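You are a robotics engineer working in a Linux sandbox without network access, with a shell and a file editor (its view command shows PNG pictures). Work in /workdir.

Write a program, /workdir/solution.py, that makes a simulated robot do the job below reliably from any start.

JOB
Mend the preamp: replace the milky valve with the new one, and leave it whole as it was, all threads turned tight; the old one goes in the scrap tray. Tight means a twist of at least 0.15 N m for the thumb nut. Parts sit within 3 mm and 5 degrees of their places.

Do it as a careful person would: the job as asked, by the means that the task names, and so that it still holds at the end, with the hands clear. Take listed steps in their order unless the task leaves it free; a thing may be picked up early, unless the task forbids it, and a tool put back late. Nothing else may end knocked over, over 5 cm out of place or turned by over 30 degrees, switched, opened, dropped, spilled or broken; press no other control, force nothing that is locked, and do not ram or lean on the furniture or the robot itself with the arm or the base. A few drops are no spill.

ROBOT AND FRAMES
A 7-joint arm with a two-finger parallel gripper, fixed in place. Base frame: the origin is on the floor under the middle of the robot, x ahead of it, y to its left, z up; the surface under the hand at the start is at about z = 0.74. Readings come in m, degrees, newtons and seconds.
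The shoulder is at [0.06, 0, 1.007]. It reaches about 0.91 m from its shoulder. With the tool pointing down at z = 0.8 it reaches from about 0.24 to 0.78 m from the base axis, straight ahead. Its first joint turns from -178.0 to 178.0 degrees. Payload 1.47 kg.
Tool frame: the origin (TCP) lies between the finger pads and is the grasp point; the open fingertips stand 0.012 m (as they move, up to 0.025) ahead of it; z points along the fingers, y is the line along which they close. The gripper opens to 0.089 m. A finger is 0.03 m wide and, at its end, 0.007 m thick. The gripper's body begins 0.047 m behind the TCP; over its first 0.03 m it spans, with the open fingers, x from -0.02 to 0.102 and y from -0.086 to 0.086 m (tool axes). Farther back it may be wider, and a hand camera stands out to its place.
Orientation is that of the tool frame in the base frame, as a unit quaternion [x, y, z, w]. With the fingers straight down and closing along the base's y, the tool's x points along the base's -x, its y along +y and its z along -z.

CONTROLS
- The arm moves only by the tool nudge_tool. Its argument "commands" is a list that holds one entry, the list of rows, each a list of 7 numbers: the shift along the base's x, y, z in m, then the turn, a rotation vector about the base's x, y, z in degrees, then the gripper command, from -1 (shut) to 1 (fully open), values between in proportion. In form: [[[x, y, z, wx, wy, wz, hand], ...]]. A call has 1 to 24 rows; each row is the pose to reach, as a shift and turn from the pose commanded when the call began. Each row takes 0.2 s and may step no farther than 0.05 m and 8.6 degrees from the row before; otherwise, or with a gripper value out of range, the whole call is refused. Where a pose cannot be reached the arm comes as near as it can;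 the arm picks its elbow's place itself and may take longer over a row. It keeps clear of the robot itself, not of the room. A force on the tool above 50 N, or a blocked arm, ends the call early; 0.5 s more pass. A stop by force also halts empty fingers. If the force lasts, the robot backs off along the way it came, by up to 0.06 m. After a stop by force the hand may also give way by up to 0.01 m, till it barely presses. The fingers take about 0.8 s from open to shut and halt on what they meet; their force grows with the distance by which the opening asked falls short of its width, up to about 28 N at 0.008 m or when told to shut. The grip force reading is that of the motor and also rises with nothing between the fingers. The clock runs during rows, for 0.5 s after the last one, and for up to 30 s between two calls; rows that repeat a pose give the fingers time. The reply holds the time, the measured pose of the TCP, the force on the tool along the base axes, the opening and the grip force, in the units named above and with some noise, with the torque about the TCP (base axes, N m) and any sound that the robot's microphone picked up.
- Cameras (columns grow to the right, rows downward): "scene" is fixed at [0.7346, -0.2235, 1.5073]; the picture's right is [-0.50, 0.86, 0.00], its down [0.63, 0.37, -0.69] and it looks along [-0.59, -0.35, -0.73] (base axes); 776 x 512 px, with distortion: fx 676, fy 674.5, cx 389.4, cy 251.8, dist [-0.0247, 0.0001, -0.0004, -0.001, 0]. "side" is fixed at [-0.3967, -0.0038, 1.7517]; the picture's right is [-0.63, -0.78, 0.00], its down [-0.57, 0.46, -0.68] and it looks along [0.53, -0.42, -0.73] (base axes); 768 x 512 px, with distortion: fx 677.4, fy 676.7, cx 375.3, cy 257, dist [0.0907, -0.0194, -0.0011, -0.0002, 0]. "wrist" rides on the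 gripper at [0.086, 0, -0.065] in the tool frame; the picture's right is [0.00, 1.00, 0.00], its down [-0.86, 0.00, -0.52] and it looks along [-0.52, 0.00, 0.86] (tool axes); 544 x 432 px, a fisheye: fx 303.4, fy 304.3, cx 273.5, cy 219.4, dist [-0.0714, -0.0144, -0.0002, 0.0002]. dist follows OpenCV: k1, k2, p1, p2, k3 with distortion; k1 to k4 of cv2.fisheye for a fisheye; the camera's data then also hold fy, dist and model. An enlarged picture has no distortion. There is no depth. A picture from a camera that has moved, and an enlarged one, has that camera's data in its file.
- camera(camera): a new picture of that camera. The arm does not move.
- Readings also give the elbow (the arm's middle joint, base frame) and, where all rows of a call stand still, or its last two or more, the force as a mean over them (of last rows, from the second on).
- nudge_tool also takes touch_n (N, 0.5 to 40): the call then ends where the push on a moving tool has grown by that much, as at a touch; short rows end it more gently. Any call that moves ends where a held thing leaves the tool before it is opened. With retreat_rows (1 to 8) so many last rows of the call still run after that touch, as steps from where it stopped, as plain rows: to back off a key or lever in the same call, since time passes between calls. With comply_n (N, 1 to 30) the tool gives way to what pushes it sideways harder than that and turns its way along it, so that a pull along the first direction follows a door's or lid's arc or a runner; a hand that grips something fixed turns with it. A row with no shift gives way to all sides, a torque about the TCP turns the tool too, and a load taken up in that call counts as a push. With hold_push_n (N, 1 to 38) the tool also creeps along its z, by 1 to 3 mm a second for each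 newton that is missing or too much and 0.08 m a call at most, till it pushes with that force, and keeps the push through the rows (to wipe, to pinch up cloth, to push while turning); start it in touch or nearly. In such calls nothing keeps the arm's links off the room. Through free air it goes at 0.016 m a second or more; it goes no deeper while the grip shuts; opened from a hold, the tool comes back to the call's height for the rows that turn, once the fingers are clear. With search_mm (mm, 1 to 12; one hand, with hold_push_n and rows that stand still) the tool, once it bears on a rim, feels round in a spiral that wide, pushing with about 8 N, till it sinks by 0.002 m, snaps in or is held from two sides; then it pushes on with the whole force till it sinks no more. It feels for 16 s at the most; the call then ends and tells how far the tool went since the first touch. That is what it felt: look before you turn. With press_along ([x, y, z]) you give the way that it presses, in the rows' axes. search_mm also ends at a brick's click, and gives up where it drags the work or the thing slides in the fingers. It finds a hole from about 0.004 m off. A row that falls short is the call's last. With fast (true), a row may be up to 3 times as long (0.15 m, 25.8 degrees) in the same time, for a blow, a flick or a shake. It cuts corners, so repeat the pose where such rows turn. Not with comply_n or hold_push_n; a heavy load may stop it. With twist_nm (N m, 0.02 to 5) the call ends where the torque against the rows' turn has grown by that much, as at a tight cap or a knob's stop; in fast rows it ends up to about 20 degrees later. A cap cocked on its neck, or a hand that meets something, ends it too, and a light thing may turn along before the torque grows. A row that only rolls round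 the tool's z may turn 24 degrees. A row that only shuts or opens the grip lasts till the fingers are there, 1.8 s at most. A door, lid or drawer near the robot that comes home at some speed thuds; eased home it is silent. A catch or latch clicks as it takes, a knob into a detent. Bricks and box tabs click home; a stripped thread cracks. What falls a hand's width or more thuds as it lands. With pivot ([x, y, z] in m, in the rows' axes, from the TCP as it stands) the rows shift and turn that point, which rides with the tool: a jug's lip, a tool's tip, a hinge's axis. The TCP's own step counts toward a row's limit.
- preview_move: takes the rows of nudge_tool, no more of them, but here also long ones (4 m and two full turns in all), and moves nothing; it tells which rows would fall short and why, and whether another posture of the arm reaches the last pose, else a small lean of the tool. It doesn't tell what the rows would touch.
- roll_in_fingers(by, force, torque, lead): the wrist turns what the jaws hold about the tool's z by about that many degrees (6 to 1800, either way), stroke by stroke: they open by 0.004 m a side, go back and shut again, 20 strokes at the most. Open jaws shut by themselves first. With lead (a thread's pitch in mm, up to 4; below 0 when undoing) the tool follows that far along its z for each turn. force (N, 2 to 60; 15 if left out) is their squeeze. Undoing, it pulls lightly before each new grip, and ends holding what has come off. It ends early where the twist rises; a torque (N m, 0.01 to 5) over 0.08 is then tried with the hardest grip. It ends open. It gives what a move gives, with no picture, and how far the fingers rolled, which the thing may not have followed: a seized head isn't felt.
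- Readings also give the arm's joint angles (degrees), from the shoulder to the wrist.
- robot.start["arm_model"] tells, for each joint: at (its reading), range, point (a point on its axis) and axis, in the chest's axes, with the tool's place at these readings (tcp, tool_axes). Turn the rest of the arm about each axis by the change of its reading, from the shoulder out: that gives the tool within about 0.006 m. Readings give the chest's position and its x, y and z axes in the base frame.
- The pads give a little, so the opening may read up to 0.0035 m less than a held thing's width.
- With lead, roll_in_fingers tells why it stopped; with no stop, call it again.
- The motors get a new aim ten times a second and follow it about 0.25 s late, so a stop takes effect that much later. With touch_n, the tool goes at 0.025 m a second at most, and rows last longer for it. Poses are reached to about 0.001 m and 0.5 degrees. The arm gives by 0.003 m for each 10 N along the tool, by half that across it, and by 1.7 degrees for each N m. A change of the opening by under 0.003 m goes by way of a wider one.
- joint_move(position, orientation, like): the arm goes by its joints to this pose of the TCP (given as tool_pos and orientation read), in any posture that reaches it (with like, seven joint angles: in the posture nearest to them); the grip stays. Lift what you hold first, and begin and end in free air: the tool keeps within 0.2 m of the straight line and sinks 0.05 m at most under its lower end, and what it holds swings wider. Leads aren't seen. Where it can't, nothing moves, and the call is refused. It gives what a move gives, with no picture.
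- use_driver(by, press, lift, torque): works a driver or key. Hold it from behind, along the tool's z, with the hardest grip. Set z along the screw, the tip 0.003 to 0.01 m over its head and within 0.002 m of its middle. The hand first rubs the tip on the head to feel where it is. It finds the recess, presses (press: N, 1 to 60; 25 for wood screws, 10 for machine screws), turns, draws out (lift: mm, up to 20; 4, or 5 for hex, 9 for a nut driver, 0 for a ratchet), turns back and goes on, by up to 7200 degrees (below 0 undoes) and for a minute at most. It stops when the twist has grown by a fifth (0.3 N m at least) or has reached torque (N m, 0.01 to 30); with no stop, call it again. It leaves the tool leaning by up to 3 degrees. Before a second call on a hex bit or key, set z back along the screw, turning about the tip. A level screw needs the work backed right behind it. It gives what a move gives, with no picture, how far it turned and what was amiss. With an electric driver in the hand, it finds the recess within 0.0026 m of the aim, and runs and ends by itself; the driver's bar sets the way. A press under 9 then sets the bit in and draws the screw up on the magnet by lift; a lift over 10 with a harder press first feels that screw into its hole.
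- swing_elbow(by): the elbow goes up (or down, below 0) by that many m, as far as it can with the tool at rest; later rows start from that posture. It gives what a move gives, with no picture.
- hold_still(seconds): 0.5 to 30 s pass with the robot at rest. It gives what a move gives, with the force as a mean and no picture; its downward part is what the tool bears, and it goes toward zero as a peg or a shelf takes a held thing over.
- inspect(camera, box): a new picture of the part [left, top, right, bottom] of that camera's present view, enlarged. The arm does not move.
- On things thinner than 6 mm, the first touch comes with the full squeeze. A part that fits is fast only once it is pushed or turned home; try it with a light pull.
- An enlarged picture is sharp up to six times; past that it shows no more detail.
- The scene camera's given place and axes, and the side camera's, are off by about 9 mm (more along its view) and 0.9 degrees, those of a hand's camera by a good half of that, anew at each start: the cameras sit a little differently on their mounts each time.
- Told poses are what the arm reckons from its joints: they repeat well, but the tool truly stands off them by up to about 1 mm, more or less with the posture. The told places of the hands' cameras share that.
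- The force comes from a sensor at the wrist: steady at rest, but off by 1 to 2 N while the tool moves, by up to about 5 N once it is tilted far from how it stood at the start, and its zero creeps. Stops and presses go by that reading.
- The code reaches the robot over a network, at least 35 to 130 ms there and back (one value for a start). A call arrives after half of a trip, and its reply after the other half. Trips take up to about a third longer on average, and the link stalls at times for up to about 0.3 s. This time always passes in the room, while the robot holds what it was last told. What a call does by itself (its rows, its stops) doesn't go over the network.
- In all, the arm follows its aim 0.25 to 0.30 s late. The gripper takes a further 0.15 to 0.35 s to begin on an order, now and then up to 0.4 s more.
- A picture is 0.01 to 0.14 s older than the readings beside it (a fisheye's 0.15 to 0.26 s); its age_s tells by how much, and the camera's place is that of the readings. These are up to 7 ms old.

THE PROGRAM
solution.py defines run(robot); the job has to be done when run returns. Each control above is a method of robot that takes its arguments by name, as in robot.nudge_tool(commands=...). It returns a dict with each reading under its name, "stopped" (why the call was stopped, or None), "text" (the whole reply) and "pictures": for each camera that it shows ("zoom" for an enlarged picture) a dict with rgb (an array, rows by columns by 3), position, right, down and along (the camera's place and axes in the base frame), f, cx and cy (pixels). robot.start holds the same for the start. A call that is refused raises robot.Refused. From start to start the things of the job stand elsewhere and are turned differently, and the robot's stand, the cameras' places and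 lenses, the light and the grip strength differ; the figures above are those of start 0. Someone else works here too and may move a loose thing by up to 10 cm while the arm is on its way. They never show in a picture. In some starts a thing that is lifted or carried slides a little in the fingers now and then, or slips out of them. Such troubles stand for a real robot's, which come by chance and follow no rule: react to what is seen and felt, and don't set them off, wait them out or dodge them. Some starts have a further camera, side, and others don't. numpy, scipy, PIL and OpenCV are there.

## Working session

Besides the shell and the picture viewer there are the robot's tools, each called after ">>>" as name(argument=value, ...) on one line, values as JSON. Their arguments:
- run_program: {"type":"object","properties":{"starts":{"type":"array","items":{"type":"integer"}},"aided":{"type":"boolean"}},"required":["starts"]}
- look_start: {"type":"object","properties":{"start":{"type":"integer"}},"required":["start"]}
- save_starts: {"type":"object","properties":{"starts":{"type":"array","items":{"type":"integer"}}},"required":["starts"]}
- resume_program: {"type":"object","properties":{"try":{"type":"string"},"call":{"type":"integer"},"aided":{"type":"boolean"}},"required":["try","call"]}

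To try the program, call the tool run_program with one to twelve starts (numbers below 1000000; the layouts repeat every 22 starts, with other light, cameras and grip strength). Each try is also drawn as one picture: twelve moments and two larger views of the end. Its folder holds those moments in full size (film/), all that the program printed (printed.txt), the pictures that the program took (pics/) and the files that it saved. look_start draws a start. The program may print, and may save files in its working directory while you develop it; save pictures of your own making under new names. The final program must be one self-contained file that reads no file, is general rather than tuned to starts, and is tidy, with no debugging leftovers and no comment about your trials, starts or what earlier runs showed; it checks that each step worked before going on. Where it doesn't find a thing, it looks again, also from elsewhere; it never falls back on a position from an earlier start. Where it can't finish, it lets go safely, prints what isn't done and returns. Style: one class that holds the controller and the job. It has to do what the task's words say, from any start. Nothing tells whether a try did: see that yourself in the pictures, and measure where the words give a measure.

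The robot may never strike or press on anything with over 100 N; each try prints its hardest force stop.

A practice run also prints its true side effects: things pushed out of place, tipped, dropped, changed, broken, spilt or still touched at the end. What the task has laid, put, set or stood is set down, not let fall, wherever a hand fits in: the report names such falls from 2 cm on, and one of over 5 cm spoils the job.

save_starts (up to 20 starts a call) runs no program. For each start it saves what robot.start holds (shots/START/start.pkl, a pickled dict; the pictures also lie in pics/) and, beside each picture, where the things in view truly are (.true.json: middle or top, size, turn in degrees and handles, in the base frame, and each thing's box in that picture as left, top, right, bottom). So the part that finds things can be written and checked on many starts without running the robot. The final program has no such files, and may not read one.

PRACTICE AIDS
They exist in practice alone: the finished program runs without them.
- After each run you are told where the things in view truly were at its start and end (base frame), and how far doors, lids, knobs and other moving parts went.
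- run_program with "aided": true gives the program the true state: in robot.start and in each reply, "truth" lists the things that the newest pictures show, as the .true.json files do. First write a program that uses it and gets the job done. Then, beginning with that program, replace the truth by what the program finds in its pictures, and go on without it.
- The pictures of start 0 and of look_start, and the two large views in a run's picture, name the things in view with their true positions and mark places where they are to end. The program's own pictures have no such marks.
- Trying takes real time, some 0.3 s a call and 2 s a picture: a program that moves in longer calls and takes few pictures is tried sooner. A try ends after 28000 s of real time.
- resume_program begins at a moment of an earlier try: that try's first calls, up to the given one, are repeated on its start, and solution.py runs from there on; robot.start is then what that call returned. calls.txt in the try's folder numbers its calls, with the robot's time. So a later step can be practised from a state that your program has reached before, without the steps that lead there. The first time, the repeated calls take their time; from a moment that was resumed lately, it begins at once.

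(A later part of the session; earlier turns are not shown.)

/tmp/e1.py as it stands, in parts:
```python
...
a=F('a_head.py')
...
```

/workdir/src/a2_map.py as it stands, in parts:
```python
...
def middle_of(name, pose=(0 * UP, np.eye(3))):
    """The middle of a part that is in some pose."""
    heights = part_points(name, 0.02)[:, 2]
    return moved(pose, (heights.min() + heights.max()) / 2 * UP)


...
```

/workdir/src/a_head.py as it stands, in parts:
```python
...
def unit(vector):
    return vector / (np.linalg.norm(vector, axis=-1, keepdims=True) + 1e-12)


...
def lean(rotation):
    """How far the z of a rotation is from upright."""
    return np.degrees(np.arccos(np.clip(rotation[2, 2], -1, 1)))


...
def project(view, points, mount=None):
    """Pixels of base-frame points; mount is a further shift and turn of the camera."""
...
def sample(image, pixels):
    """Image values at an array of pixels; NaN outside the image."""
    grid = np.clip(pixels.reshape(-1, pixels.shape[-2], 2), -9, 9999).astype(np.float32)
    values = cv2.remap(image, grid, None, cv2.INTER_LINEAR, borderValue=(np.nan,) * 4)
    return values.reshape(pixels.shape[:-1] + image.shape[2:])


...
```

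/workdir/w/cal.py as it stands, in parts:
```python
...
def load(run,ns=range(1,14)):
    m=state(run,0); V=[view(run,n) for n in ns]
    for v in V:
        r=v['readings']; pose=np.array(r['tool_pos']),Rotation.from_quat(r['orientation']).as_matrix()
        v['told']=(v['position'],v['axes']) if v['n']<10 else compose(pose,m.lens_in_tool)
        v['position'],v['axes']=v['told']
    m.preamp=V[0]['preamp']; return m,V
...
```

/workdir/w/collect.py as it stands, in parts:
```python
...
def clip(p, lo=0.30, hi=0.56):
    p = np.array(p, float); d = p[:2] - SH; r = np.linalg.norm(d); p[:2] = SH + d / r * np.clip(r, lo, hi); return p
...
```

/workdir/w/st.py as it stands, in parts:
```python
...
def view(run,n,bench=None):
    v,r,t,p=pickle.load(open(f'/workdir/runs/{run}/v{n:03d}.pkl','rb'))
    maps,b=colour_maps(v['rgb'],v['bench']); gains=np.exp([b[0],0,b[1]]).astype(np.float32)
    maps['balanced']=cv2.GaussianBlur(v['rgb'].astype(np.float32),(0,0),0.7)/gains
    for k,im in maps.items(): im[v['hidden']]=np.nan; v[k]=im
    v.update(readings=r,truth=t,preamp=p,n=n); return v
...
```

View /tmp/a.png

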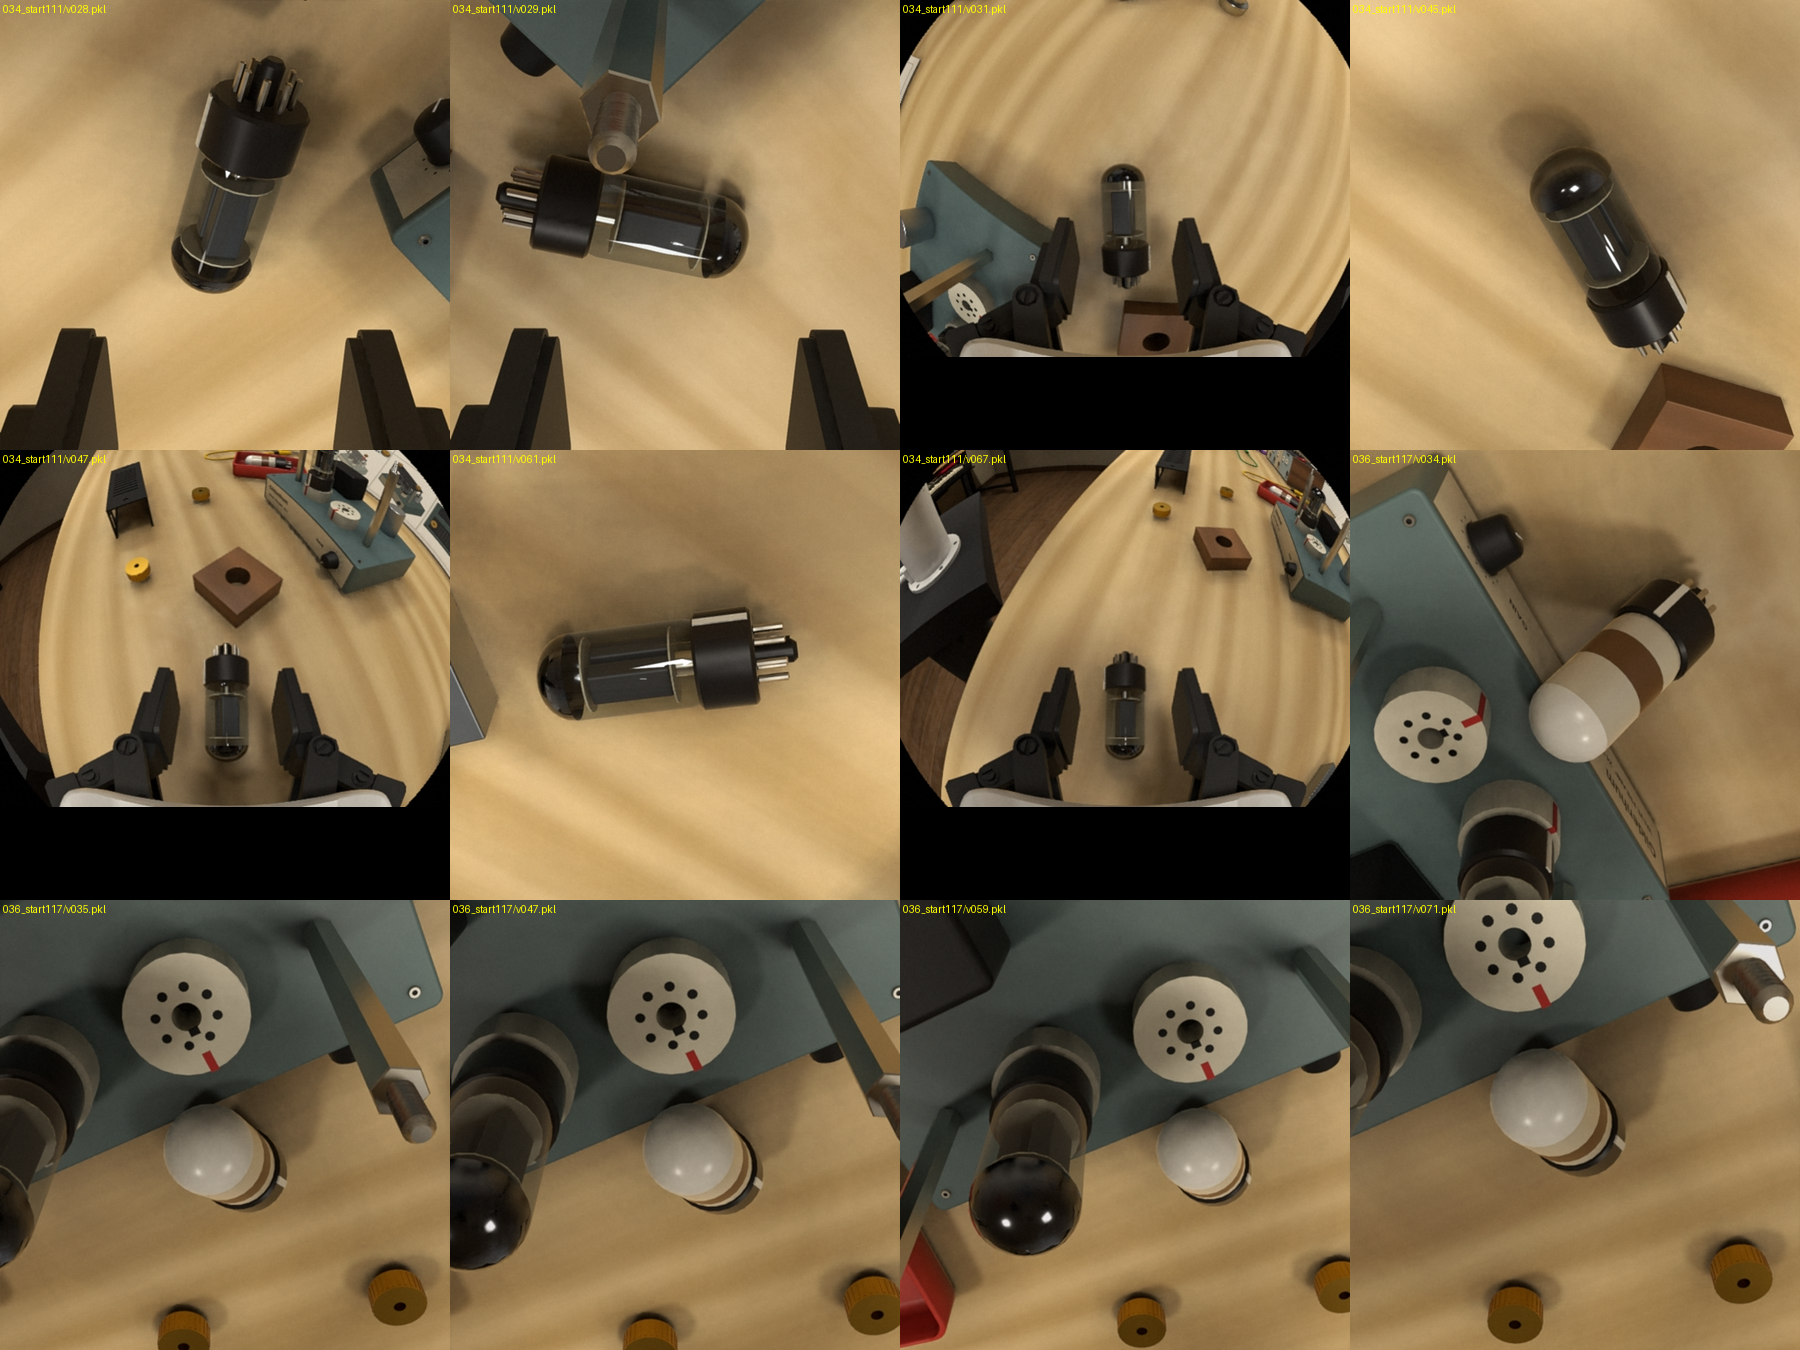

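```bash
cd /workdir && cat > w/vd.py <<'E'
import sys,glob,os; sys.path.insert(0,'/workdir/w')
from st import *
TN={'new valve':'new valve','old valve':'milky valve'}
def build():
    D=[]
    for f in sorted(glob.glob('/workdir/runs/0[23]*/f*_newvalve.pkl')+glob.glob('/workdir/runs/0[23]*/f*_oldvalve.pkl')):
        run=f.split('/')[-2]; name,ns,pose,a,p,q=pickle.load(open(f,'rb'))
        try: T=[t for n in ns for t in pickle.load(open(f'/workdir/runs/{run}/v{n:03d}.pkl','rb'))[2] if t['name']==TN[name] and 'centre' in t]
        except FileNotFoundError: continue
        if not T: continue
        t=T[-1]; d=np.linalg.norm(middle_of(name,pose)-t['centre'])
        if d<0.05: D.append(dict(run=run,name=name,ns=ns,guess=pose,fit=p,q=q,c=np.array(t['centre']),tilt=t['tilt'],d=d))
    pickle.dump(D,open('/workdir/d/valves.pkl','wb')); return D
if __name__=='__main__':
    D=build(); import collections
    print(collections.Counter((d['name'],min(len(d['ns']),2),'stand' if d['tilt']<5 else 'tray' if 86<d['tilt']<96 and d['c'][2]>.7575 else 'lie' if 86<d['tilt']<96 else 'prop') for d in D))
    hs=np.arange(-.02,.105,.001); As=np.arange(-.03,.0301,.001); out=[]
    for name in TN:
        acc={k:[] for k in ('light','dark','white','wood')}
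        for d in D:
            if d['name']==name and d['q']>.8 and 88<d['tilt']<95 and np.linalg.norm(middle_of(name,d['fit'])-d['c'])<.003 and abs(lean(d['fit'][1])-91.5)<3 and len(acc['light'])<40:
                v=view(d['run'],d['ns'][-1]); tip,ax=d['fit'][0],d['fit'][1][:,2]; s=unit(v['position']-tip-.04*ax); ac=unit(np.cross(ax,s)); tw=np.cross(ac,ax)
                if abs(s@ax)>.5: continue
                P=tip+hs[:,None,None]*ax+As[None,:,None]*ac
                for k in acc: acc[k].append(sample(v[k],project(v,P)))
        print(name,len(acc['light']))
        M={k:np.nanmean(a,0) for k,a in acc.items()}
        out+=[np.clip((M['light']+2.2)/2.6,0,1),M['dark'],M['white'],M['wood']]
        if name=='new valve': print(np.round(M['light'][::4,30:52:3],1).T)
    cv2.imwrite('/tmp/a.png',cv2.resize(np.hstack(out)[::-1]*255,None,fx=3,fy=3,interpolation=cv2.INTER_NEAREST))
E
python w/vd.py 2>&1 | grep -v Warn
```

```text
[ WARN:0@3.143] global loadsave.cpp:1063 imwrite_ Unsupported depth image for selected encoder is fallbacked to CV_8U.
Counter({('new valve', 1, 'stand'): 150, ('new valve', 2, 'stand'): 127, ('old valve', 1, 'tray'): 66, ('new valve', 1, 'lie'): 55, ('new valve', 2, 'lie'): 29, ('old valve', 2, 'lie'): 28, ('old valve', 1, 'lie'): 10, ('old valve', 2, 'prop'): 10, ('old valve', 1, 'prop'): 9, ('old valve', 2, 'tray'): 1})
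new valve 17
[[-0.  -0.  -0.1 -0.1 -0.1 -1.2 -0.8 -0.9 -0.8 -0.9 -1.  -0.9 -1.  -0.5 -0.3 -0.8 -0.9 -0.8 -0.9 -1.  -0.9 -0.9 -1.  -1.2 -1.8 -1.6 -1.1 -0.4 -0.1 -0.  -0.   0. ]
 [-0.  -0.  -0.1 -0.1 -0.1 -0.8 -1.3 -1.4 -1.4 -1.2 -1.3 -1.2 -1.4 -1.3 -0.9 -1.  -1.1 -1.  -1.2 -1.2 -1.2 -1.2 -1.2 -1.8 -1.9 -1.6 -1.  -0.4 -0.1 -0.  -0.   0. ]
 [-0.  -0.  -0.1 -0.1 -0.1 -0.2 -0.3 -0.8 -1.3 -1.5 -1.5 -1.5 -1.5 -1.4 -1.1 -1.  -1.1 -1.  -1.  -1.  -1.  -1.1 -1.1 -1.9 -1.7 -1.4 -0.7 -0.3 -0.1 -0.   0.   0. ]
 [-0.  -0.  -0.  -0.1 -0.1 -0.2 -0.4 -0.6 -1.4 -1.6 -1.6 -1.6 -1.6 -1.4 -1.  -1.  -1.1 -1.  -1.  -1.  -1.  -1.1 -1.  -1.7 -1.5 -1.3 -0.4 -0.2 -0.1 -0.  -0.   0. ]
 [-0.  -0.  -0.  -0.1 -0.1 -0.1 -0.2 -0.4 -1.3 -1.7 -1.7 -1.7 -1.7 -1.2 -1.  -0.8 -0.8 -0.8 -0.8 -0.8 -0.8 -0.9 -0.8 -1.5 -1.2 -0.6 -0.2 -0.2 -0.1 -0.  -0.  -0. ]
 [-0.  -0.  -0.  -0.  -0.  -0.1 -0.2 -0.3 -0.6 -1.1 -1.1 -1.1 -1.1 -0.6 -0.5 -0.4 -0.4 -0.4 -0.4 -0.4 -0.4 -0.4 -0.4 -0.4 -0.3 -0.2 -0.2 -0.2 -0.1 -0.1 -0.  -0. ]
 [-0.  -0.  -0.  -0.  -0.  -0.1 -0.1 -0.2 -0.2 -0.3 -0.4 -0.4 -0.4 -0.3 -0.3 -0.3 -0.3 -0.3 -0.3 -0.3 -0.3 -0.3 -0.3 -0.2 -0.3 -0.2 -0.2 -0.2 -0.1 -0.1 -0.  -0. ]
 [ 0.  -0.  -0.  -0.  -0.  -0.  -0.1 -0.1 -0.2 -0.2 -0.3 -0.3 -0.3 -0.2 -0.2 -0.2 -0.2 -0.3 -0.3 -0.3 -0.2 -0.2 -0.2 -0.2 -0.2 -0.2 -0.1 -0.2 -0.1 -0.1 -0.1 -0. ]]
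old valve 1
```

View /tmp/a.png

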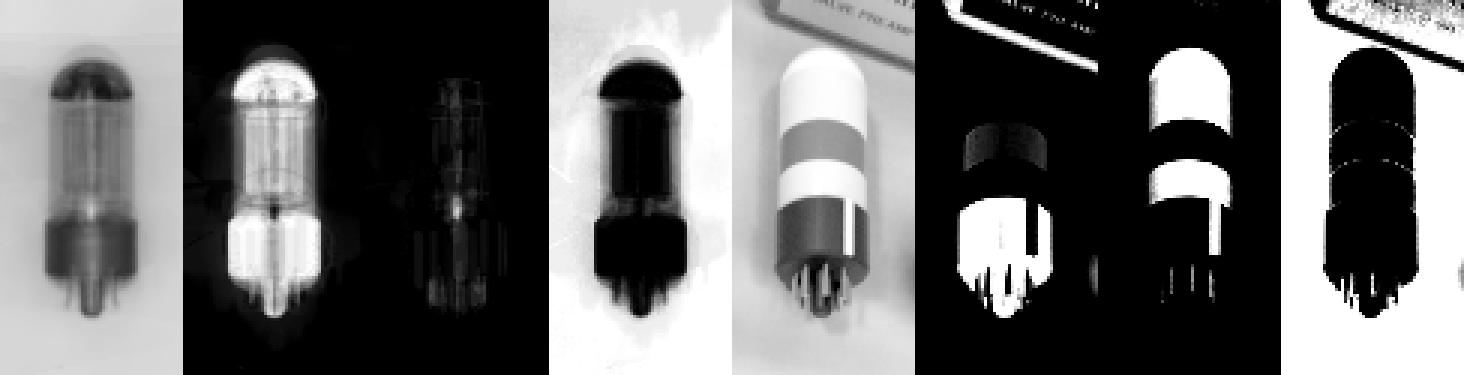

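```bash
cd /workdir && wc -l src/*.py && cat mk.sh && cat src/a_head.py
```

```text
   343 src/a2_map.py
   512 src/a_head.py
   922 src/b_class.py
    17 src/x_hand.py
     5 src/x_nut.py
     7 src/x_off.py
    28 src/x_tight.py
    41 src/y_drop.py
   116 src/z_dev.py
  1991 total
#!/bin/bash
cd /workdir; cat src/a_head.py src/a2_map.py src/b_class.py > solution.py
for f in "$@"; do cat src/$f.py >> solution.py; done
python -m py_compile solution.py && (python -m pyflakes solution.py 2>/dev/null | head; wc -l solution.py)
"""Mend the preamp: swap the milky valve for the new one and close everything up again.

Lengths are in m and angles in degrees. A pose is a pair (position, rotation matrix).
The preamp's frame lies on the floor under the middle of its guard: x runs along the
guard, y from the preamp's front to its back.
"""
import functools
import itertools

import cv2
import numpy as np
from scipy import ndimage, optimize
from scipy.spatial.transform import Rotation

# The robot.
SHOULDER = np.array([0.06, 0.0, 1.007])
FULL_OPENING = 0.089
FINGERTIP, PAD = 0.0247, 0.0127     # ahead of the TCP, with the fingers nearly shut
# A finger's sections: where each begins and ends, back from the tip, and how thick it is there.
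FINGER = (((0, 0.016), (0.008, 0.008)), ((0.016, 0.04), (0.015, 0.016)), ((0.04, 0.082), (0.018, 0.054)))
WRIST_REACH = 0.638         # from the shoulder to the wrist joint
ROLL_LIMIT = 163.0          # of the last joint
GIVE = 0.0002               # of the hand to the side, for each N
CRUISE = 1.16               # a height of the TCP that clears everything on the bench
FINGERS_DOWN = np.diag([-1.0, 1.0, -1.0])
UP = np.array([0.0, 0.0, 1.0])

# The parts.
NUTS = ('left nut', 'right nut')
BENCH = 0.74
CHASSIS_TOP = BENCH + 0.046
SOCKET_TOP = BENCH + 0.059
GUARD_TOP = BENCH + 0.144
STUD_TOP = BENCH + 0.154
STUD_X, SOCKET_X = 0.068, 0.026
GUARD_HALF, GUARD_HEIGHT = (0.08, 0.026), 0.049
NUT_RADIUS, NUT_HEIGHT, THREAD_PITCH = 0.0121, 0.016, 0.0008
HEAD_HEIGHT, COLLAR_RADIUS = 0.011, 0.0055
TIPPED = 37                 # the lean of a nut that rests on its collar and its rim
VALVE_RADIUS, VALVE_LENGTH = 0.0146, 0.085
BASE_RADIUS, BASE_SPAN = 0.0156, (0.013, 0.032)     # the valve's base, from the spigot's tip
STRIPE_RADIUS, STRIPE_SPAN = 0.0159, (0.017, 0.028)
LYING = 91.5                # the lean of a valve that lies on its side
PROPPED = (25, 48, 70, 112, 135, 155)       # leans at which a fallen valve is looked for
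TRAY_HALF, TRAY_HEIGHT, TRAY_FLOOR = (0.0425, 0.0625), 0.028, 0.004
TIGHT, WELL_TIGHT = 0.15, 0.24      # N m: what is asked, and what is aimed for

# The work.
NUT_GRIP, VALVE_GRIP = 0.0115, 0.069    # the TCP over a nut's top, and over a valve's tip
STROKE = 324.0              # of the wrist on a thread
LEAD = THREAD_PITCH * STROKE / 360
MOST_SETBACKS = 14
HOVER = 0.06                # from where a part is looked at before it is gripped
# Where the hand camera surveys the bench from, in the preamp's frame: x, y, heading and pitch.
SURVEY = ((-0.3, -0.08, 0, 0), (-0.05, -0.08, 0, 0), (0.2, -0.08, 0, 0),
          (0.3, 0.12, 270, 20), (0.05, 0.15, 270, 20), (-0.2, 0.15, 270, 20),
          (-0.1, -0.08, 180, 0), (0.2, -0.1, 180, 0), (0.42, -0.1, 180, 0))

# The map of the bench: its cell size and its extent in the preamp's frame.
CELL = 0.004
MAP_LOW, MAP_HIGH = np.array([-0.48, -0.36]), np.array([0.48, 0.36])
LEVELS = BENCH + 0.006 + 0.008 * np.arange(36)

# Channel weights that make an outline a rising edge, going from the part outward.
DARK = np.array([1.0, 1.0, 1.0]) / 3
BRASS = np.array([-0.5, -0.5, 1.0])
MILKY = np.array([0.4, 0.4, -1.1])
TEAL = np.array([1.0, -0.5, -0.5])
RED = np.array([-0.4, 1.0, 0.0])


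def require(condition, setback):
    """A setback ends the present attempt at a step."""
    if not condition:
        raise RuntimeError(setback)


def turn(axis, angle):
    """Rotation matrix about 'x', 'y' or 'z'."""
    c, s = np.cos(np.radians(angle)), np.sin(np.radians(angle))
    rows = {'x': [[1, 0, 0], [0, c, -s], [0, s, c]],
            'y': [[c, 0, s], [0, 1, 0], [-s, 0, c]],
            'z': [[c, -s, 0], [s, c, 0], [0, 0, 1]]}
    return np.array(rows[axis])


def wrap(angle):
    return (angle + 180) % 360 - 180


def bearing(vector):
    return np.degrees(np.arctan2(vector[1], vector[0]))


def unit(vector):
    return vector / (np.linalg.norm(vector, axis=-1, keepdims=True) + 1e-12)


def ramp(value, zero, one):
    return np.clip((value - zero) / (one - zero), 0, 1)


def tool_down(heading, pitch=0.0):
    """The fingers down and the hand camera looking along heading; a pitch raises the camera."""
    return turn('z', heading) @ turn('y', pitch) @ FINGERS_DOWN


def heading_of(rotation):
    return bearing(rotation[:, 1]) - 90


def compose(outer, inner):
    return outer[0] + outer[1] @ inner[0], outer[1] @ inner[1]


def invert(pose):
    return -pose[1].T @ pose[0], pose[1].T


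def raised(pose, height):
    return pose[0] + height * UP, pose[1]


def turned(pose, angle):
    """A pose turned about its own z."""
    return pose[0], pose[1] @ turn('z', angle)


def leaning(rotation, angle):
    """The rotation after the smallest turn that leaves its z so far from upright."""
    axis = unit(np.cross(rotation[:, 2], UP))
    return Rotation.from_rotvec(axis * (lean(rotation) - angle), degrees=True).as_matrix() @ rotation


def lean(rotation):
    """How far the z of a rotation is from upright."""
    return np.degrees(np.arccos(np.clip(rotation[2, 2], -1, 1)))


def tilt_of(tool):
    """How far the fingers of a tool pose are from pointing straight down."""
    return lean(tool[1] @ FINGERS_DOWN)


def arm_posture(positions, rotations):
    """With the elbow up: the wrist's distance from the shoulder, and the angles of the last three joints."""
    along = rotations[..., 2]
    flange = positions - 0.247 * along - SHOULDER
    offset = unit(flange * [1, 1, 0])
    for _ in range(5):
        wrist = flange - 0.076 * offset
        distance, outward = np.linalg.norm(wrist, axis=-1), unit(wrist * [1, 1, 0])
        slope = np.arcsin(wrist[..., 2] / distance) - 0.2225 - np.arccos(
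            np.clip((distance ** 2 + 0.351 ** 2 - 0.298 ** 2) / (2 * 0.351 * distance), -1, 1))
        forearm = np.cos(slope)[..., None] * outward + np.sin(slope)[..., None] * UP
        cosine = (forearm * along).sum(-1)
        offset = unit(forearm - cosine[..., None] * along)
    swivel = np.arccos(np.clip((unit(np.cross(forearm, along)) * np.cross(UP, outward)).sum(-1), -1, 1))
    roll = np.arctan2(-(offset * rotations[..., 1]).sum(-1), (offset * rotations[..., 0]).sum(-1))
    return distance, *np.degrees([swivel, np.arccos(np.clip(cosine, -1, 1)), roll])


def roll_for(tool):
    return arm_posture(*tool)[3]


def reachable(positions, rotations):
    """Whether the arm takes these poses with its wrist well away from its limits."""
    distance, swivel, bend, roll = arm_posture(positions, rotations)
    return (distance < WRIST_REACH) & (distance > 0.125) & (swivel < 70) & (bend > 14) & (np.abs(roll) < ROLL_LIMIT)


def within_reach(pose):
    """The pose, drawn toward the shoulder as far as the arm's length asks for."""
    position, rotation = pose
    inward = unit((SHOULDER - position) * [1, 1, 0])
    for _ in range(4):
        position = position + inward * max(0.0, arm_posture(position, rotation)[0] - WRIST_REACH)
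    return position, rotation


def straight_way(start, goal, pace):
    """The poses after start on the straight way to a goal, so far apart."""
    shift, spin = goal[0] - start[0], Rotation.from_matrix(goal[1] @ start[1].T).as_rotvec()
    count = int(max(np.linalg.norm(shift) / pace, np.degrees(np.linalg.norm(spin)) / 7.6)) + 1
    return [within_reach((start[0] + share * shift, Rotation.from_rotvec(share * spin).as_matrix() @ start[1]))
            for share in np.arange(1, count + 1) / count]


def box_points(low, high, spacing):
    """Points on the faces of a box."""
    ticks = [np.linspace(a, b, max(2, int(np.ceil((b - a) / spacing)) + 1)) for a, b in zip(low, high)]
    points = np.array(list(itertools.product(*ticks)))
    return points[(np.isclose(points, low) | np.isclose(points, high)).any(1)]


def finger_sections(opening):
    """Points on each section of the two fingers, in the tool frame."""
    tip = FINGERTIP - 0.0127 * ramp(opening, 0.04, FULL_OPENING) ** 2
    sections = []
    for (ends, thickness), side in itertools.product(FINGER, (-1, 1)):
        x, y, back = box_points((-0.015, 0, ends[0]), (0.015, thickness[1], ends[1]), 0.01).T
        y = y * np.interp(back, ends, thickness) / thickness[1]
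        sections.append(np.stack([x, side * (opening / 2 + y), tip - back], 1))
    return sections


@functools.lru_cache(maxsize=8)
def hand_points(opening):
    """Points on the fingers, the hand, its camera and the wrist, in the tool frame."""
    return np.vstack([*finger_sections(opening),
                      box_points((-0.022, -0.07, -0.077), (0.022, 0.07, -0.047), 0.016),
                      box_points((-0.04, -0.06, -0.1), (0.04, 0.06, -0.077), 0.024),
                      box_points((0.04, -0.022, -0.12), (0.104, 0.022, -0.047), 0.016),
                      box_points((-0.06, -0.06, -0.29), (0.06, 0.06, -0.1), 0.032)])


def project(view, points, mount=None):
    """Pixels of base-frame points; mount is a further shift and turn of the camera."""
    local = (np.asarray(points) - view['position']) @ view['axes']
    if mount is not None:
        local = (local - mount[:3]) @ Rotation.from_rotvec(mount[3:]).as_matrix()
    x, y, z = local[..., 0], local[..., 1], local[..., 2]
    k = view.get('dist', np.zeros(4))
    if view.get('model') == 'fisheye':
        radius = np.hypot(x, y) + 1e-12
        angle = np.arctan2(radius, z)
        scale = np.where(angle < 1.2, angle * np.polyval([*k[3::-1], 1], angle ** 2), 9) / radius
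    else:
        z = np.maximum(z, 1e-6)
        scale = np.polyval([k[1], k[0], 1], np.minimum((x * x + y * y) / (z * z), 1)) / z
    return np.stack([view['cx'] + view['f'] * x * scale,
                     view['cy'] + view.get('fy', view['f']) * y * scale], -1)


def sample(image, pixels):
    """Image values at an array of pixels; NaN outside the image."""
    grid = np.clip(pixels.reshape(-1, pixels.shape[-2], 2), -9, 9999).astype(np.float32)
    values = cv2.remap(image, grid, None, cv2.INTER_LINEAR, borderValue=(np.nan,) * 4)
    return values.reshape(pixels.shape[:-1] + image.shape[2:])


def colour_maps(rgb, bench=None):
    """Soft maps of the materials in a picture, judged against the colour of the bench.

    Returns the maps and the bench's two log colour ratios, which are found unless given.
    """
    logs = np.log(cv2.GaussianBlur(rgb.astype(np.float32), (0, 0), 0.9) + 4)
    red, blue, light = logs[..., 0] - logs[..., 1], logs[..., 2] - logs[..., 1], logs.mean(2)
    bright = light >= np.percentile(light, 50)
    if bench is None:
        woody = bright & (red > 0.05) & (red < -0.85 * blue) & (blue < -0.2) & (blue > -0.9)
        bench = np.median([red[woody], blue[woody]], 1) if woody.any() else np.array([0.2, -0.4])
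    red, blue = red - float(bench[0]), blue - float(bench[1])
    tint = ramp(np.abs(red + 0.4 * blue), 0.085, 0.05) * ramp(blue, 0.15, 0.08) * ramp(blue, -0.32, -0.22)
    lit = bright & (tint > 0.5)
    light = light - float(np.median(light[lit] if lit.any() else light[bright]))
    teal = ramp(red, -0.19, -0.25) * ramp(light, -2.2, -1.7) * ramp(blue, 0.55, 0.45)
    glare = ramp(light, 0.05, 0.2) * ramp(blue, 0.2, 0.1) * ramp(red, 0.0, -0.06) * (1 - tint)
    wood = tint * ramp(light, -1.0, -0.7)
    dimmed = cv2.morphologyEx(light, cv2.MORPH_BLACKHAT, cv2.getStructuringElement(cv2.MORPH_ELLIPSE, (21, 21)))
    maps = {'wood': wood,
            'even wood': wood * ramp(dimmed, 0.2, 0.1),
            'brass': np.maximum(ramp(blue, -0.25, -0.45) * ramp(red, 0.45, 0.3), glare),
            'red': ramp(red, 0.35, 0.55),
            'teal': teal,
            'dark': ramp(light, -0.6, -1.1) * ramp(red, 0.3, 0.15) * ramp(blue, -0.35, -0.2) * (1 - teal),
            'white': ramp(blue, 0.12, 0.2) * ramp(light, -0.75, -0.4) * ramp(np.abs(red + 0.12), 0.12, 0.08),
            'light': light}
    return maps, bench


def told_pose(picture):
    return np.array(picture['position']), np.stack([picture['right'], picture['down'], picture['along']], 1)


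def make_view(picture, mount, bench, screens=()):
    """A picture with its camera's true pose and its material maps; clouds of points screen parts of it."""
    view = dict(picture, told=told_pose(picture))
    view['position'], view['axes'] = compose(view['told'], mount)
    maps, view['bench'] = colour_maps(picture['rgb'], bench)
    gains = np.exp([view['bench'][0], 0, view['bench'][1]]).astype(np.float32)
    maps['balanced'] = cv2.GaussianBlur(picture['rgb'].astype(np.float32), (0, 0), 0.7) / gains
    hidden = np.zeros(picture['rgb'].shape[:2], np.uint8)
    if picture.get('model') == 'fisheye':
        hidden = 1 - cv2.circle(hidden, (int(picture['cx']), int(picture['cy'])), int(0.88 * picture['f']), 1, -1)
    for cloud in screens:
        cv2.fillConvexPoly(hidden, cv2.convexHull(project(view, cloud).astype(np.int32)), 1)
    for name, image in maps.items():
        image[hidden > 0] = np.nan
        view[name] = image
    return view


def plane(centre, yaw, low, high, cell, z):
    """A level grid of base-frame points; columns run along the turned x, rows along y."""
    x, y = np.meshgrid(np.arange(low[0], high[0] + 1e-9, cell), np.arange(low[1], high[1] + 1e-9, cell))
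    return np.dstack([x, y, 0 * x]) @ turn('z', yaw).T + [centre[0], centre[1], z]


def seen(views, material, points):
    """For each view, how much the points look like a material; NaN where they are not in sight."""
    return np.stack([sample(view[material], project(view, points)) for view in views])


def agreed(values, share):
    """The value that lies a share of the way up among the views that see a point."""
    count = np.isfinite(values).sum(0)
    rank = (share * np.maximum(count - 1, 0) + 0.5).astype(int)
    return np.nan_to_num(np.take_along_axis(np.sort(values, 0), rank[None], 0)[0])


def patch(cell, yaw, half, centre=(0, 0), rounding=0.0, rim=0.0):
    """An averaging kernel over a turned, rounded rectangle, or over a rim of that width round it."""
    reach = int(np.hypot(abs(centre[0]) + half[0], abs(centre[1]) + half[1]) / cell + rim / cell) + 2
    local = plane((0, 0), -yaw, [-reach * cell] * 2, [reach * cell] * 2, cell, 0)[..., :2]
    beyond = np.abs(local - centre) - half + rounding
    distance = np.linalg.norm(np.maximum(beyond, 0), axis=2) + np.minimum(beyond.max(2), 0) - rounding
    kernel = ramp(distance, rim + cell / 2, rim - cell / 2)
    if rim:
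        kernel = kernel - ramp(distance, cell / 2, -cell / 2)
    return (kernel / kernel.sum()).astype(np.float32)


def average(image, kernel):
    return cv2.filter2D(image.astype(np.float32), -1, kernel, borderType=cv2.BORDER_CONSTANT)


def peaks(score, count, apart):
    """The rows and columns of the highest peaks of a score map, some cells apart."""
    score = score.astype(np.float32)
    found = []
    for _ in range(count):
        row, column = np.unravel_index(np.argmax(score), score.shape)
        found.append((row, column))
        cv2.circle(score, (int(column), int(row)), int(apart), -9.0, -1)
    return found


def arc(centre, radius, weights, count=16, span=(0, 360)):
    """Outline points of a level circle, a row each: point, tangent, outward way, channel weights."""
    angles = np.radians(span[0] + (span[1] - span[0]) * (np.arange(count) + 0.5) / count)
    outward = np.stack([np.cos(angles), np.sin(angles), 0 * angles], 1)
    return np.hstack([centre + radius * outward, np.cross(UP, outward), outward, np.tile(weights, (count, 1))])


def rectangle(centre, half, weights, counts):
    """Outline points of a level rectangle, with so many on each side along x and along y."""
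    rows = []
    for along, side in itertools.product((0, 1), (-1, 1)):
        tangent, outward = np.eye(3)[along], side * np.eye(3)[1 - along]
        for share in (np.arange(counts[along]) + 0.5) / counts[along] * 1.8 - 0.9:
            point = centre + share * half[along] * tangent + half[1 - along] * outward
            rows.append([*point, *tangent, *outward, *weights])
    return np.array(rows)


def aside(eye, radius):
    """How far round an upright cylinder a camera at eye sees to either side."""
    return np.degrees(np.arccos(min(1.0, radius / (np.hypot(*eye[:2]) + 1e-9))))


def flanks(eye, radius, heights, weights):
    """Outline points at some heights on the two sides of an upright cylinder, for a camera at eye."""
    ways = [turn('z', bearing(eye) + side * aside(eye, radius))[:, 0] for side in (-1, 1)]
    return np.array([[*(radius * way + height * UP), *UP, *way, *weights] for way in ways for height in heights])


def placed(outline, position, rotation):
    """An outline moved from its part's frame into the base frame."""
    vectors = outline[:, :9].reshape(-1, 3) @ rotation.T
    return np.hstack([vectors.reshape(-1, 9) + [*position, *[0] * 6], outline[:, 9:]])


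def nut_outline(eye, bore, weights):
    """A nut's outline for a camera at eye, with its bore if asked. Its origin is the middle of its top face."""
    def rim(radius, height, facing, half=70):
        middle = bearing(-eye * steep * facing)
        points = arc(height * UP, radius, weights, 16, (middle - half, middle + half))
        points[:, 8] = facing
        return points

    steep = unit(eye + HEAD_HEIGHT / 2 * UP)[2]
    top, bottom = rim(NUT_RADIUS, 0, 1), rim(NUT_RADIUS, -HEAD_HEIGHT, -1)
    parts = [top if steep > 0 else bottom]
    if abs(steep) < 0.68:
        parts = [top, bottom[:4], bottom[-4:], flanks(eye, NUT_RADIUS, np.linspace(-0.002, -0.009, 5), weights)]
    if abs(steep) < 0.45:
        parts.append(rim(COLLAR_RADIUS, -NUT_HEIGHT, -1, 45))
    elif bore:
        parts.append(arc((steep < 0) * -NUT_HEIGHT * UP, 0.0026, DARK, 24))
    return np.vstack(parts)


def guard_outline(slots):
    """The guard's top plate, whose middle is its origin: its rim and, if asked, its slots."""
    return np.vstack([rectangle(np.zeros(3), np.subtract(GUARD_HALF, 0.0002), DARK, (16, 6))]
                     + slots * [rectangle(np.array([x, 0, 0]), (0.0019, 0.0169), DARK, (1, 2))
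                                for x in np.linspace(-0.045, 0.045, 10)])


def chassis_outline(eye):
    """Those upper edges of the chassis that stand out against the bench, in the preamp's frame."""
    outline = rectangle(np.array([0, 0.02375, CHASSIS_TOP - 0.003]), (0.094, 0.05905), TEAL, (24, 16))
    outline = outline[((eye - outline[:, :3]) * outline[:, 6:9]).sum(1) < -0.004]
    for low, high in (((-0.083, -0.029, GUARD_TOP - GUARD_HEIGHT), (0.083, 0.029, GUARD_TOP + NUT_HEIGHT)),
                      ((-0.077, 0.04, CHASSIS_TOP), (-0.013, 0.078, CHASSIS_TOP + 0.049)),
                      ((0.035, 0.047, CHASSIS_TOP), (0.065, 0.078, CHASSIS_TOP + 0.043))):
        crossings = (np.array([low, high]) - eye)[:, None] / (outline[:, :3] - eye)
        outline = outline[crossings.min(0).max(1) > crossings.max(0).min(1)]
    return outline


def tray_outline(eye):
    """The tray against the bench: its foot on the near sides, its wider rim on the others."""
    foot = rectangle(np.zeros(3), np.subtract(TRAY_HALF, 0.0025), RED, (10, 14))
    rim = rectangle(TRAY_HEIGHT * UP, np.subtract(TRAY_HALF, 0.0007), RED, (10, 14))
    return np.where(((eye - foot[:, :3]) * foot[:, 6:9]).sum(1, keepdims=True) > 0.02, foot, rim)


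def socket_outline(eye, holes):
    """A socket's top face, which is its origin: its far rim and, if asked, its eight pin holes."""
    away = bearing(-eye)
    pins = [arc(turn('z', angle) @ [0.00873, 0, 0], 0.0014, DARK, 6) for angle in np.arange(22.5, 360, 45)]
    return np.vstack([arc(np.zeros(3), 0.018, -DARK, 24, (away - 80, away + 80))] + holes * pins)


def valve_outline(eye, glass):
    """A valve's outline for a camera at eye, with its glass if that has channel weights.

    Its origin is the spigot's tip, and its z points to the dome.
    """
    above = eye[2] > BASE_SPAN[0]
    middle, half = (bearing(eye), min(aside(eye, BASE_RADIUS) - 5, 65)) if above else (bearing(-eye), 65)
    rim = arc(BASE_SPAN[0] * UP, BASE_RADIUS - 0.0003, DARK, 20, (middle - half, middle + half))
    rim[:, 6:9] = (0.2 if above else -0.2) * rim[:, 6:9] - UP
    parts = [rim, flanks(eye, STRIPE_RADIUS, np.linspace(0.015, 0.03, 8), DARK)]
    if glass is not None:
        centre = (VALVE_LENGTH - VALVE_RADIUS) * UP
        sight = unit(eye - centre)
        across = unit(np.cross(UP, sight))
        frame = np.stack([np.cross(sight, across), -across, sight], 1)
        parts += [placed(arc(np.zeros(3), VALVE_RADIUS, glass, 20, (-80, 80)), centre, frame),
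                  flanks(eye, VALVE_RADIUS, np.linspace(0.04 if glass is DARK else 0.057, 0.07, 6), glass)]
    return np.vstack(parts)


def find_edges(view, outline, reach, mount):
    """Looks across each outline point for its edge: pixels, normals in m a pixel, and weights."""
    points = outline[:, :3]
    pixels, ahead, outside = (project(view, points + 1e-4 * step, mount)
                              for step in (0, outline[:, 3:6], outline[:, 6:9]))
    normals = unit((ahead - pixels)[:, ::-1] * [1, -1])
    normals *= np.sign((normals * (outside - pixels)).sum(1))[:, None]
    scale = view['f'] / np.linalg.norm(points - view['position'], axis=1)
    half = int(np.ceil(max(2.0, reach * np.median(scale)) * 2))
    steps = 0.5 * np.arange(-half - 1, half + 2)
    colours = sample(view['balanced'], pixels[:, None] + steps[:, None] * normals[:, None])
    profile = (colours * outline[:, None, 9:]).sum(2)
    slope, steps = np.nan_to_num(profile[:, 2:] - profile[:, :-2]), steps[1:-1]
    rows = np.arange(len(points))
    best = np.argmax(slope * np.exp(-0.5 * (steps / steps[-1]) ** 2), 1)
    inside = (best > 0) & (best < len(steps) - 1)
    for _ in range(3):
        best = np.clip(best, 1, len(steps) - 2)
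        before, here, after = (slope[rows, best + k] for k in (-1, 0, 1))
        offset = steps[best] + 0.25 * np.clip((before - after) / np.minimum(before - 2 * here + after, -1e-6), -2, 2)
        best = best + np.argmax([before, here, after], 0) - 1
    weights = inside * ramp(here, 0.8, 3.0)
    weights[np.isnan(profile[:, half + 1])] = np.nan
    return pixels + offset[:, None] * normals, normals / scale[:, None], weights


def fit_outline(views, outline, pose, spread, reaches, calibrate=False):
    """Fits a part's outline to the edges in some views.

    spread gives the expected errors of the pose: shifts along and turns about the part's axes.
    Returns the pose, the share of the outline that lies on edges and, if asked, the camera's mount.
    """
    scales = np.array([*spread[:3], *np.radians(spread[3:])] + calibrate * ([0.01] * 3 + [0.015] * 3))

    def unpack(state):
        change = state * scales
        rotation = pose[1] @ Rotation.from_rotvec(change[3:6]).as_matrix()
        return pose[0] + pose[1] @ change[:3], rotation, change[6:] if calibrate else None

    def misses(state):
        position, rotation, mount = unpack(state)
        return np.concatenate([
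            ((project(view, shape[:, :3] @ rotation.T + position, mount) - pixels) * normals).sum(1)
            for view, shape, pixels, normals, _ in matches])

    state = np.zeros(len(scales))
    for reach in reaches:
        position, rotation, mount = unpack(state)
        shapes = [(view, outline((view['position'] - position) @ rotation)) for view in views]
        matches = [(view, shape, *find_edges(view, placed(shape, position, rotation), reach, mount))
                   for view, shape in shapes if len(shape)]
        if not matches:
            return pose, 0.0, mount
        weights = np.concatenate([match[4] for match in matches])
        noise = max(reach / 4, 0.0002)
        for _ in range(3):
            miss = misses(state)
            slopes = np.stack([(misses(state + step) - miss) / 1e-3 for step in 1e-3 * np.eye(len(state))], 1)
            trust = np.nan_to_num(weights) / (noise ** 2 + miss ** 2) / 4
            state = state - np.linalg.solve(slopes.T @ (slopes * trust[:, None]) + np.eye(len(state)),
                                            slopes.T @ (trust * miss) + state)
    in_sight = np.isfinite(weights)
    on_edge = np.nan_to_num(weights) * (np.abs(misses(state)) < 0.7 * reaches[-1])
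    position, rotation, mount = unpack(state)
    return (position, rotation), on_edge.sum() / max(in_sight.sum(), len(weights) / 3), mount
```

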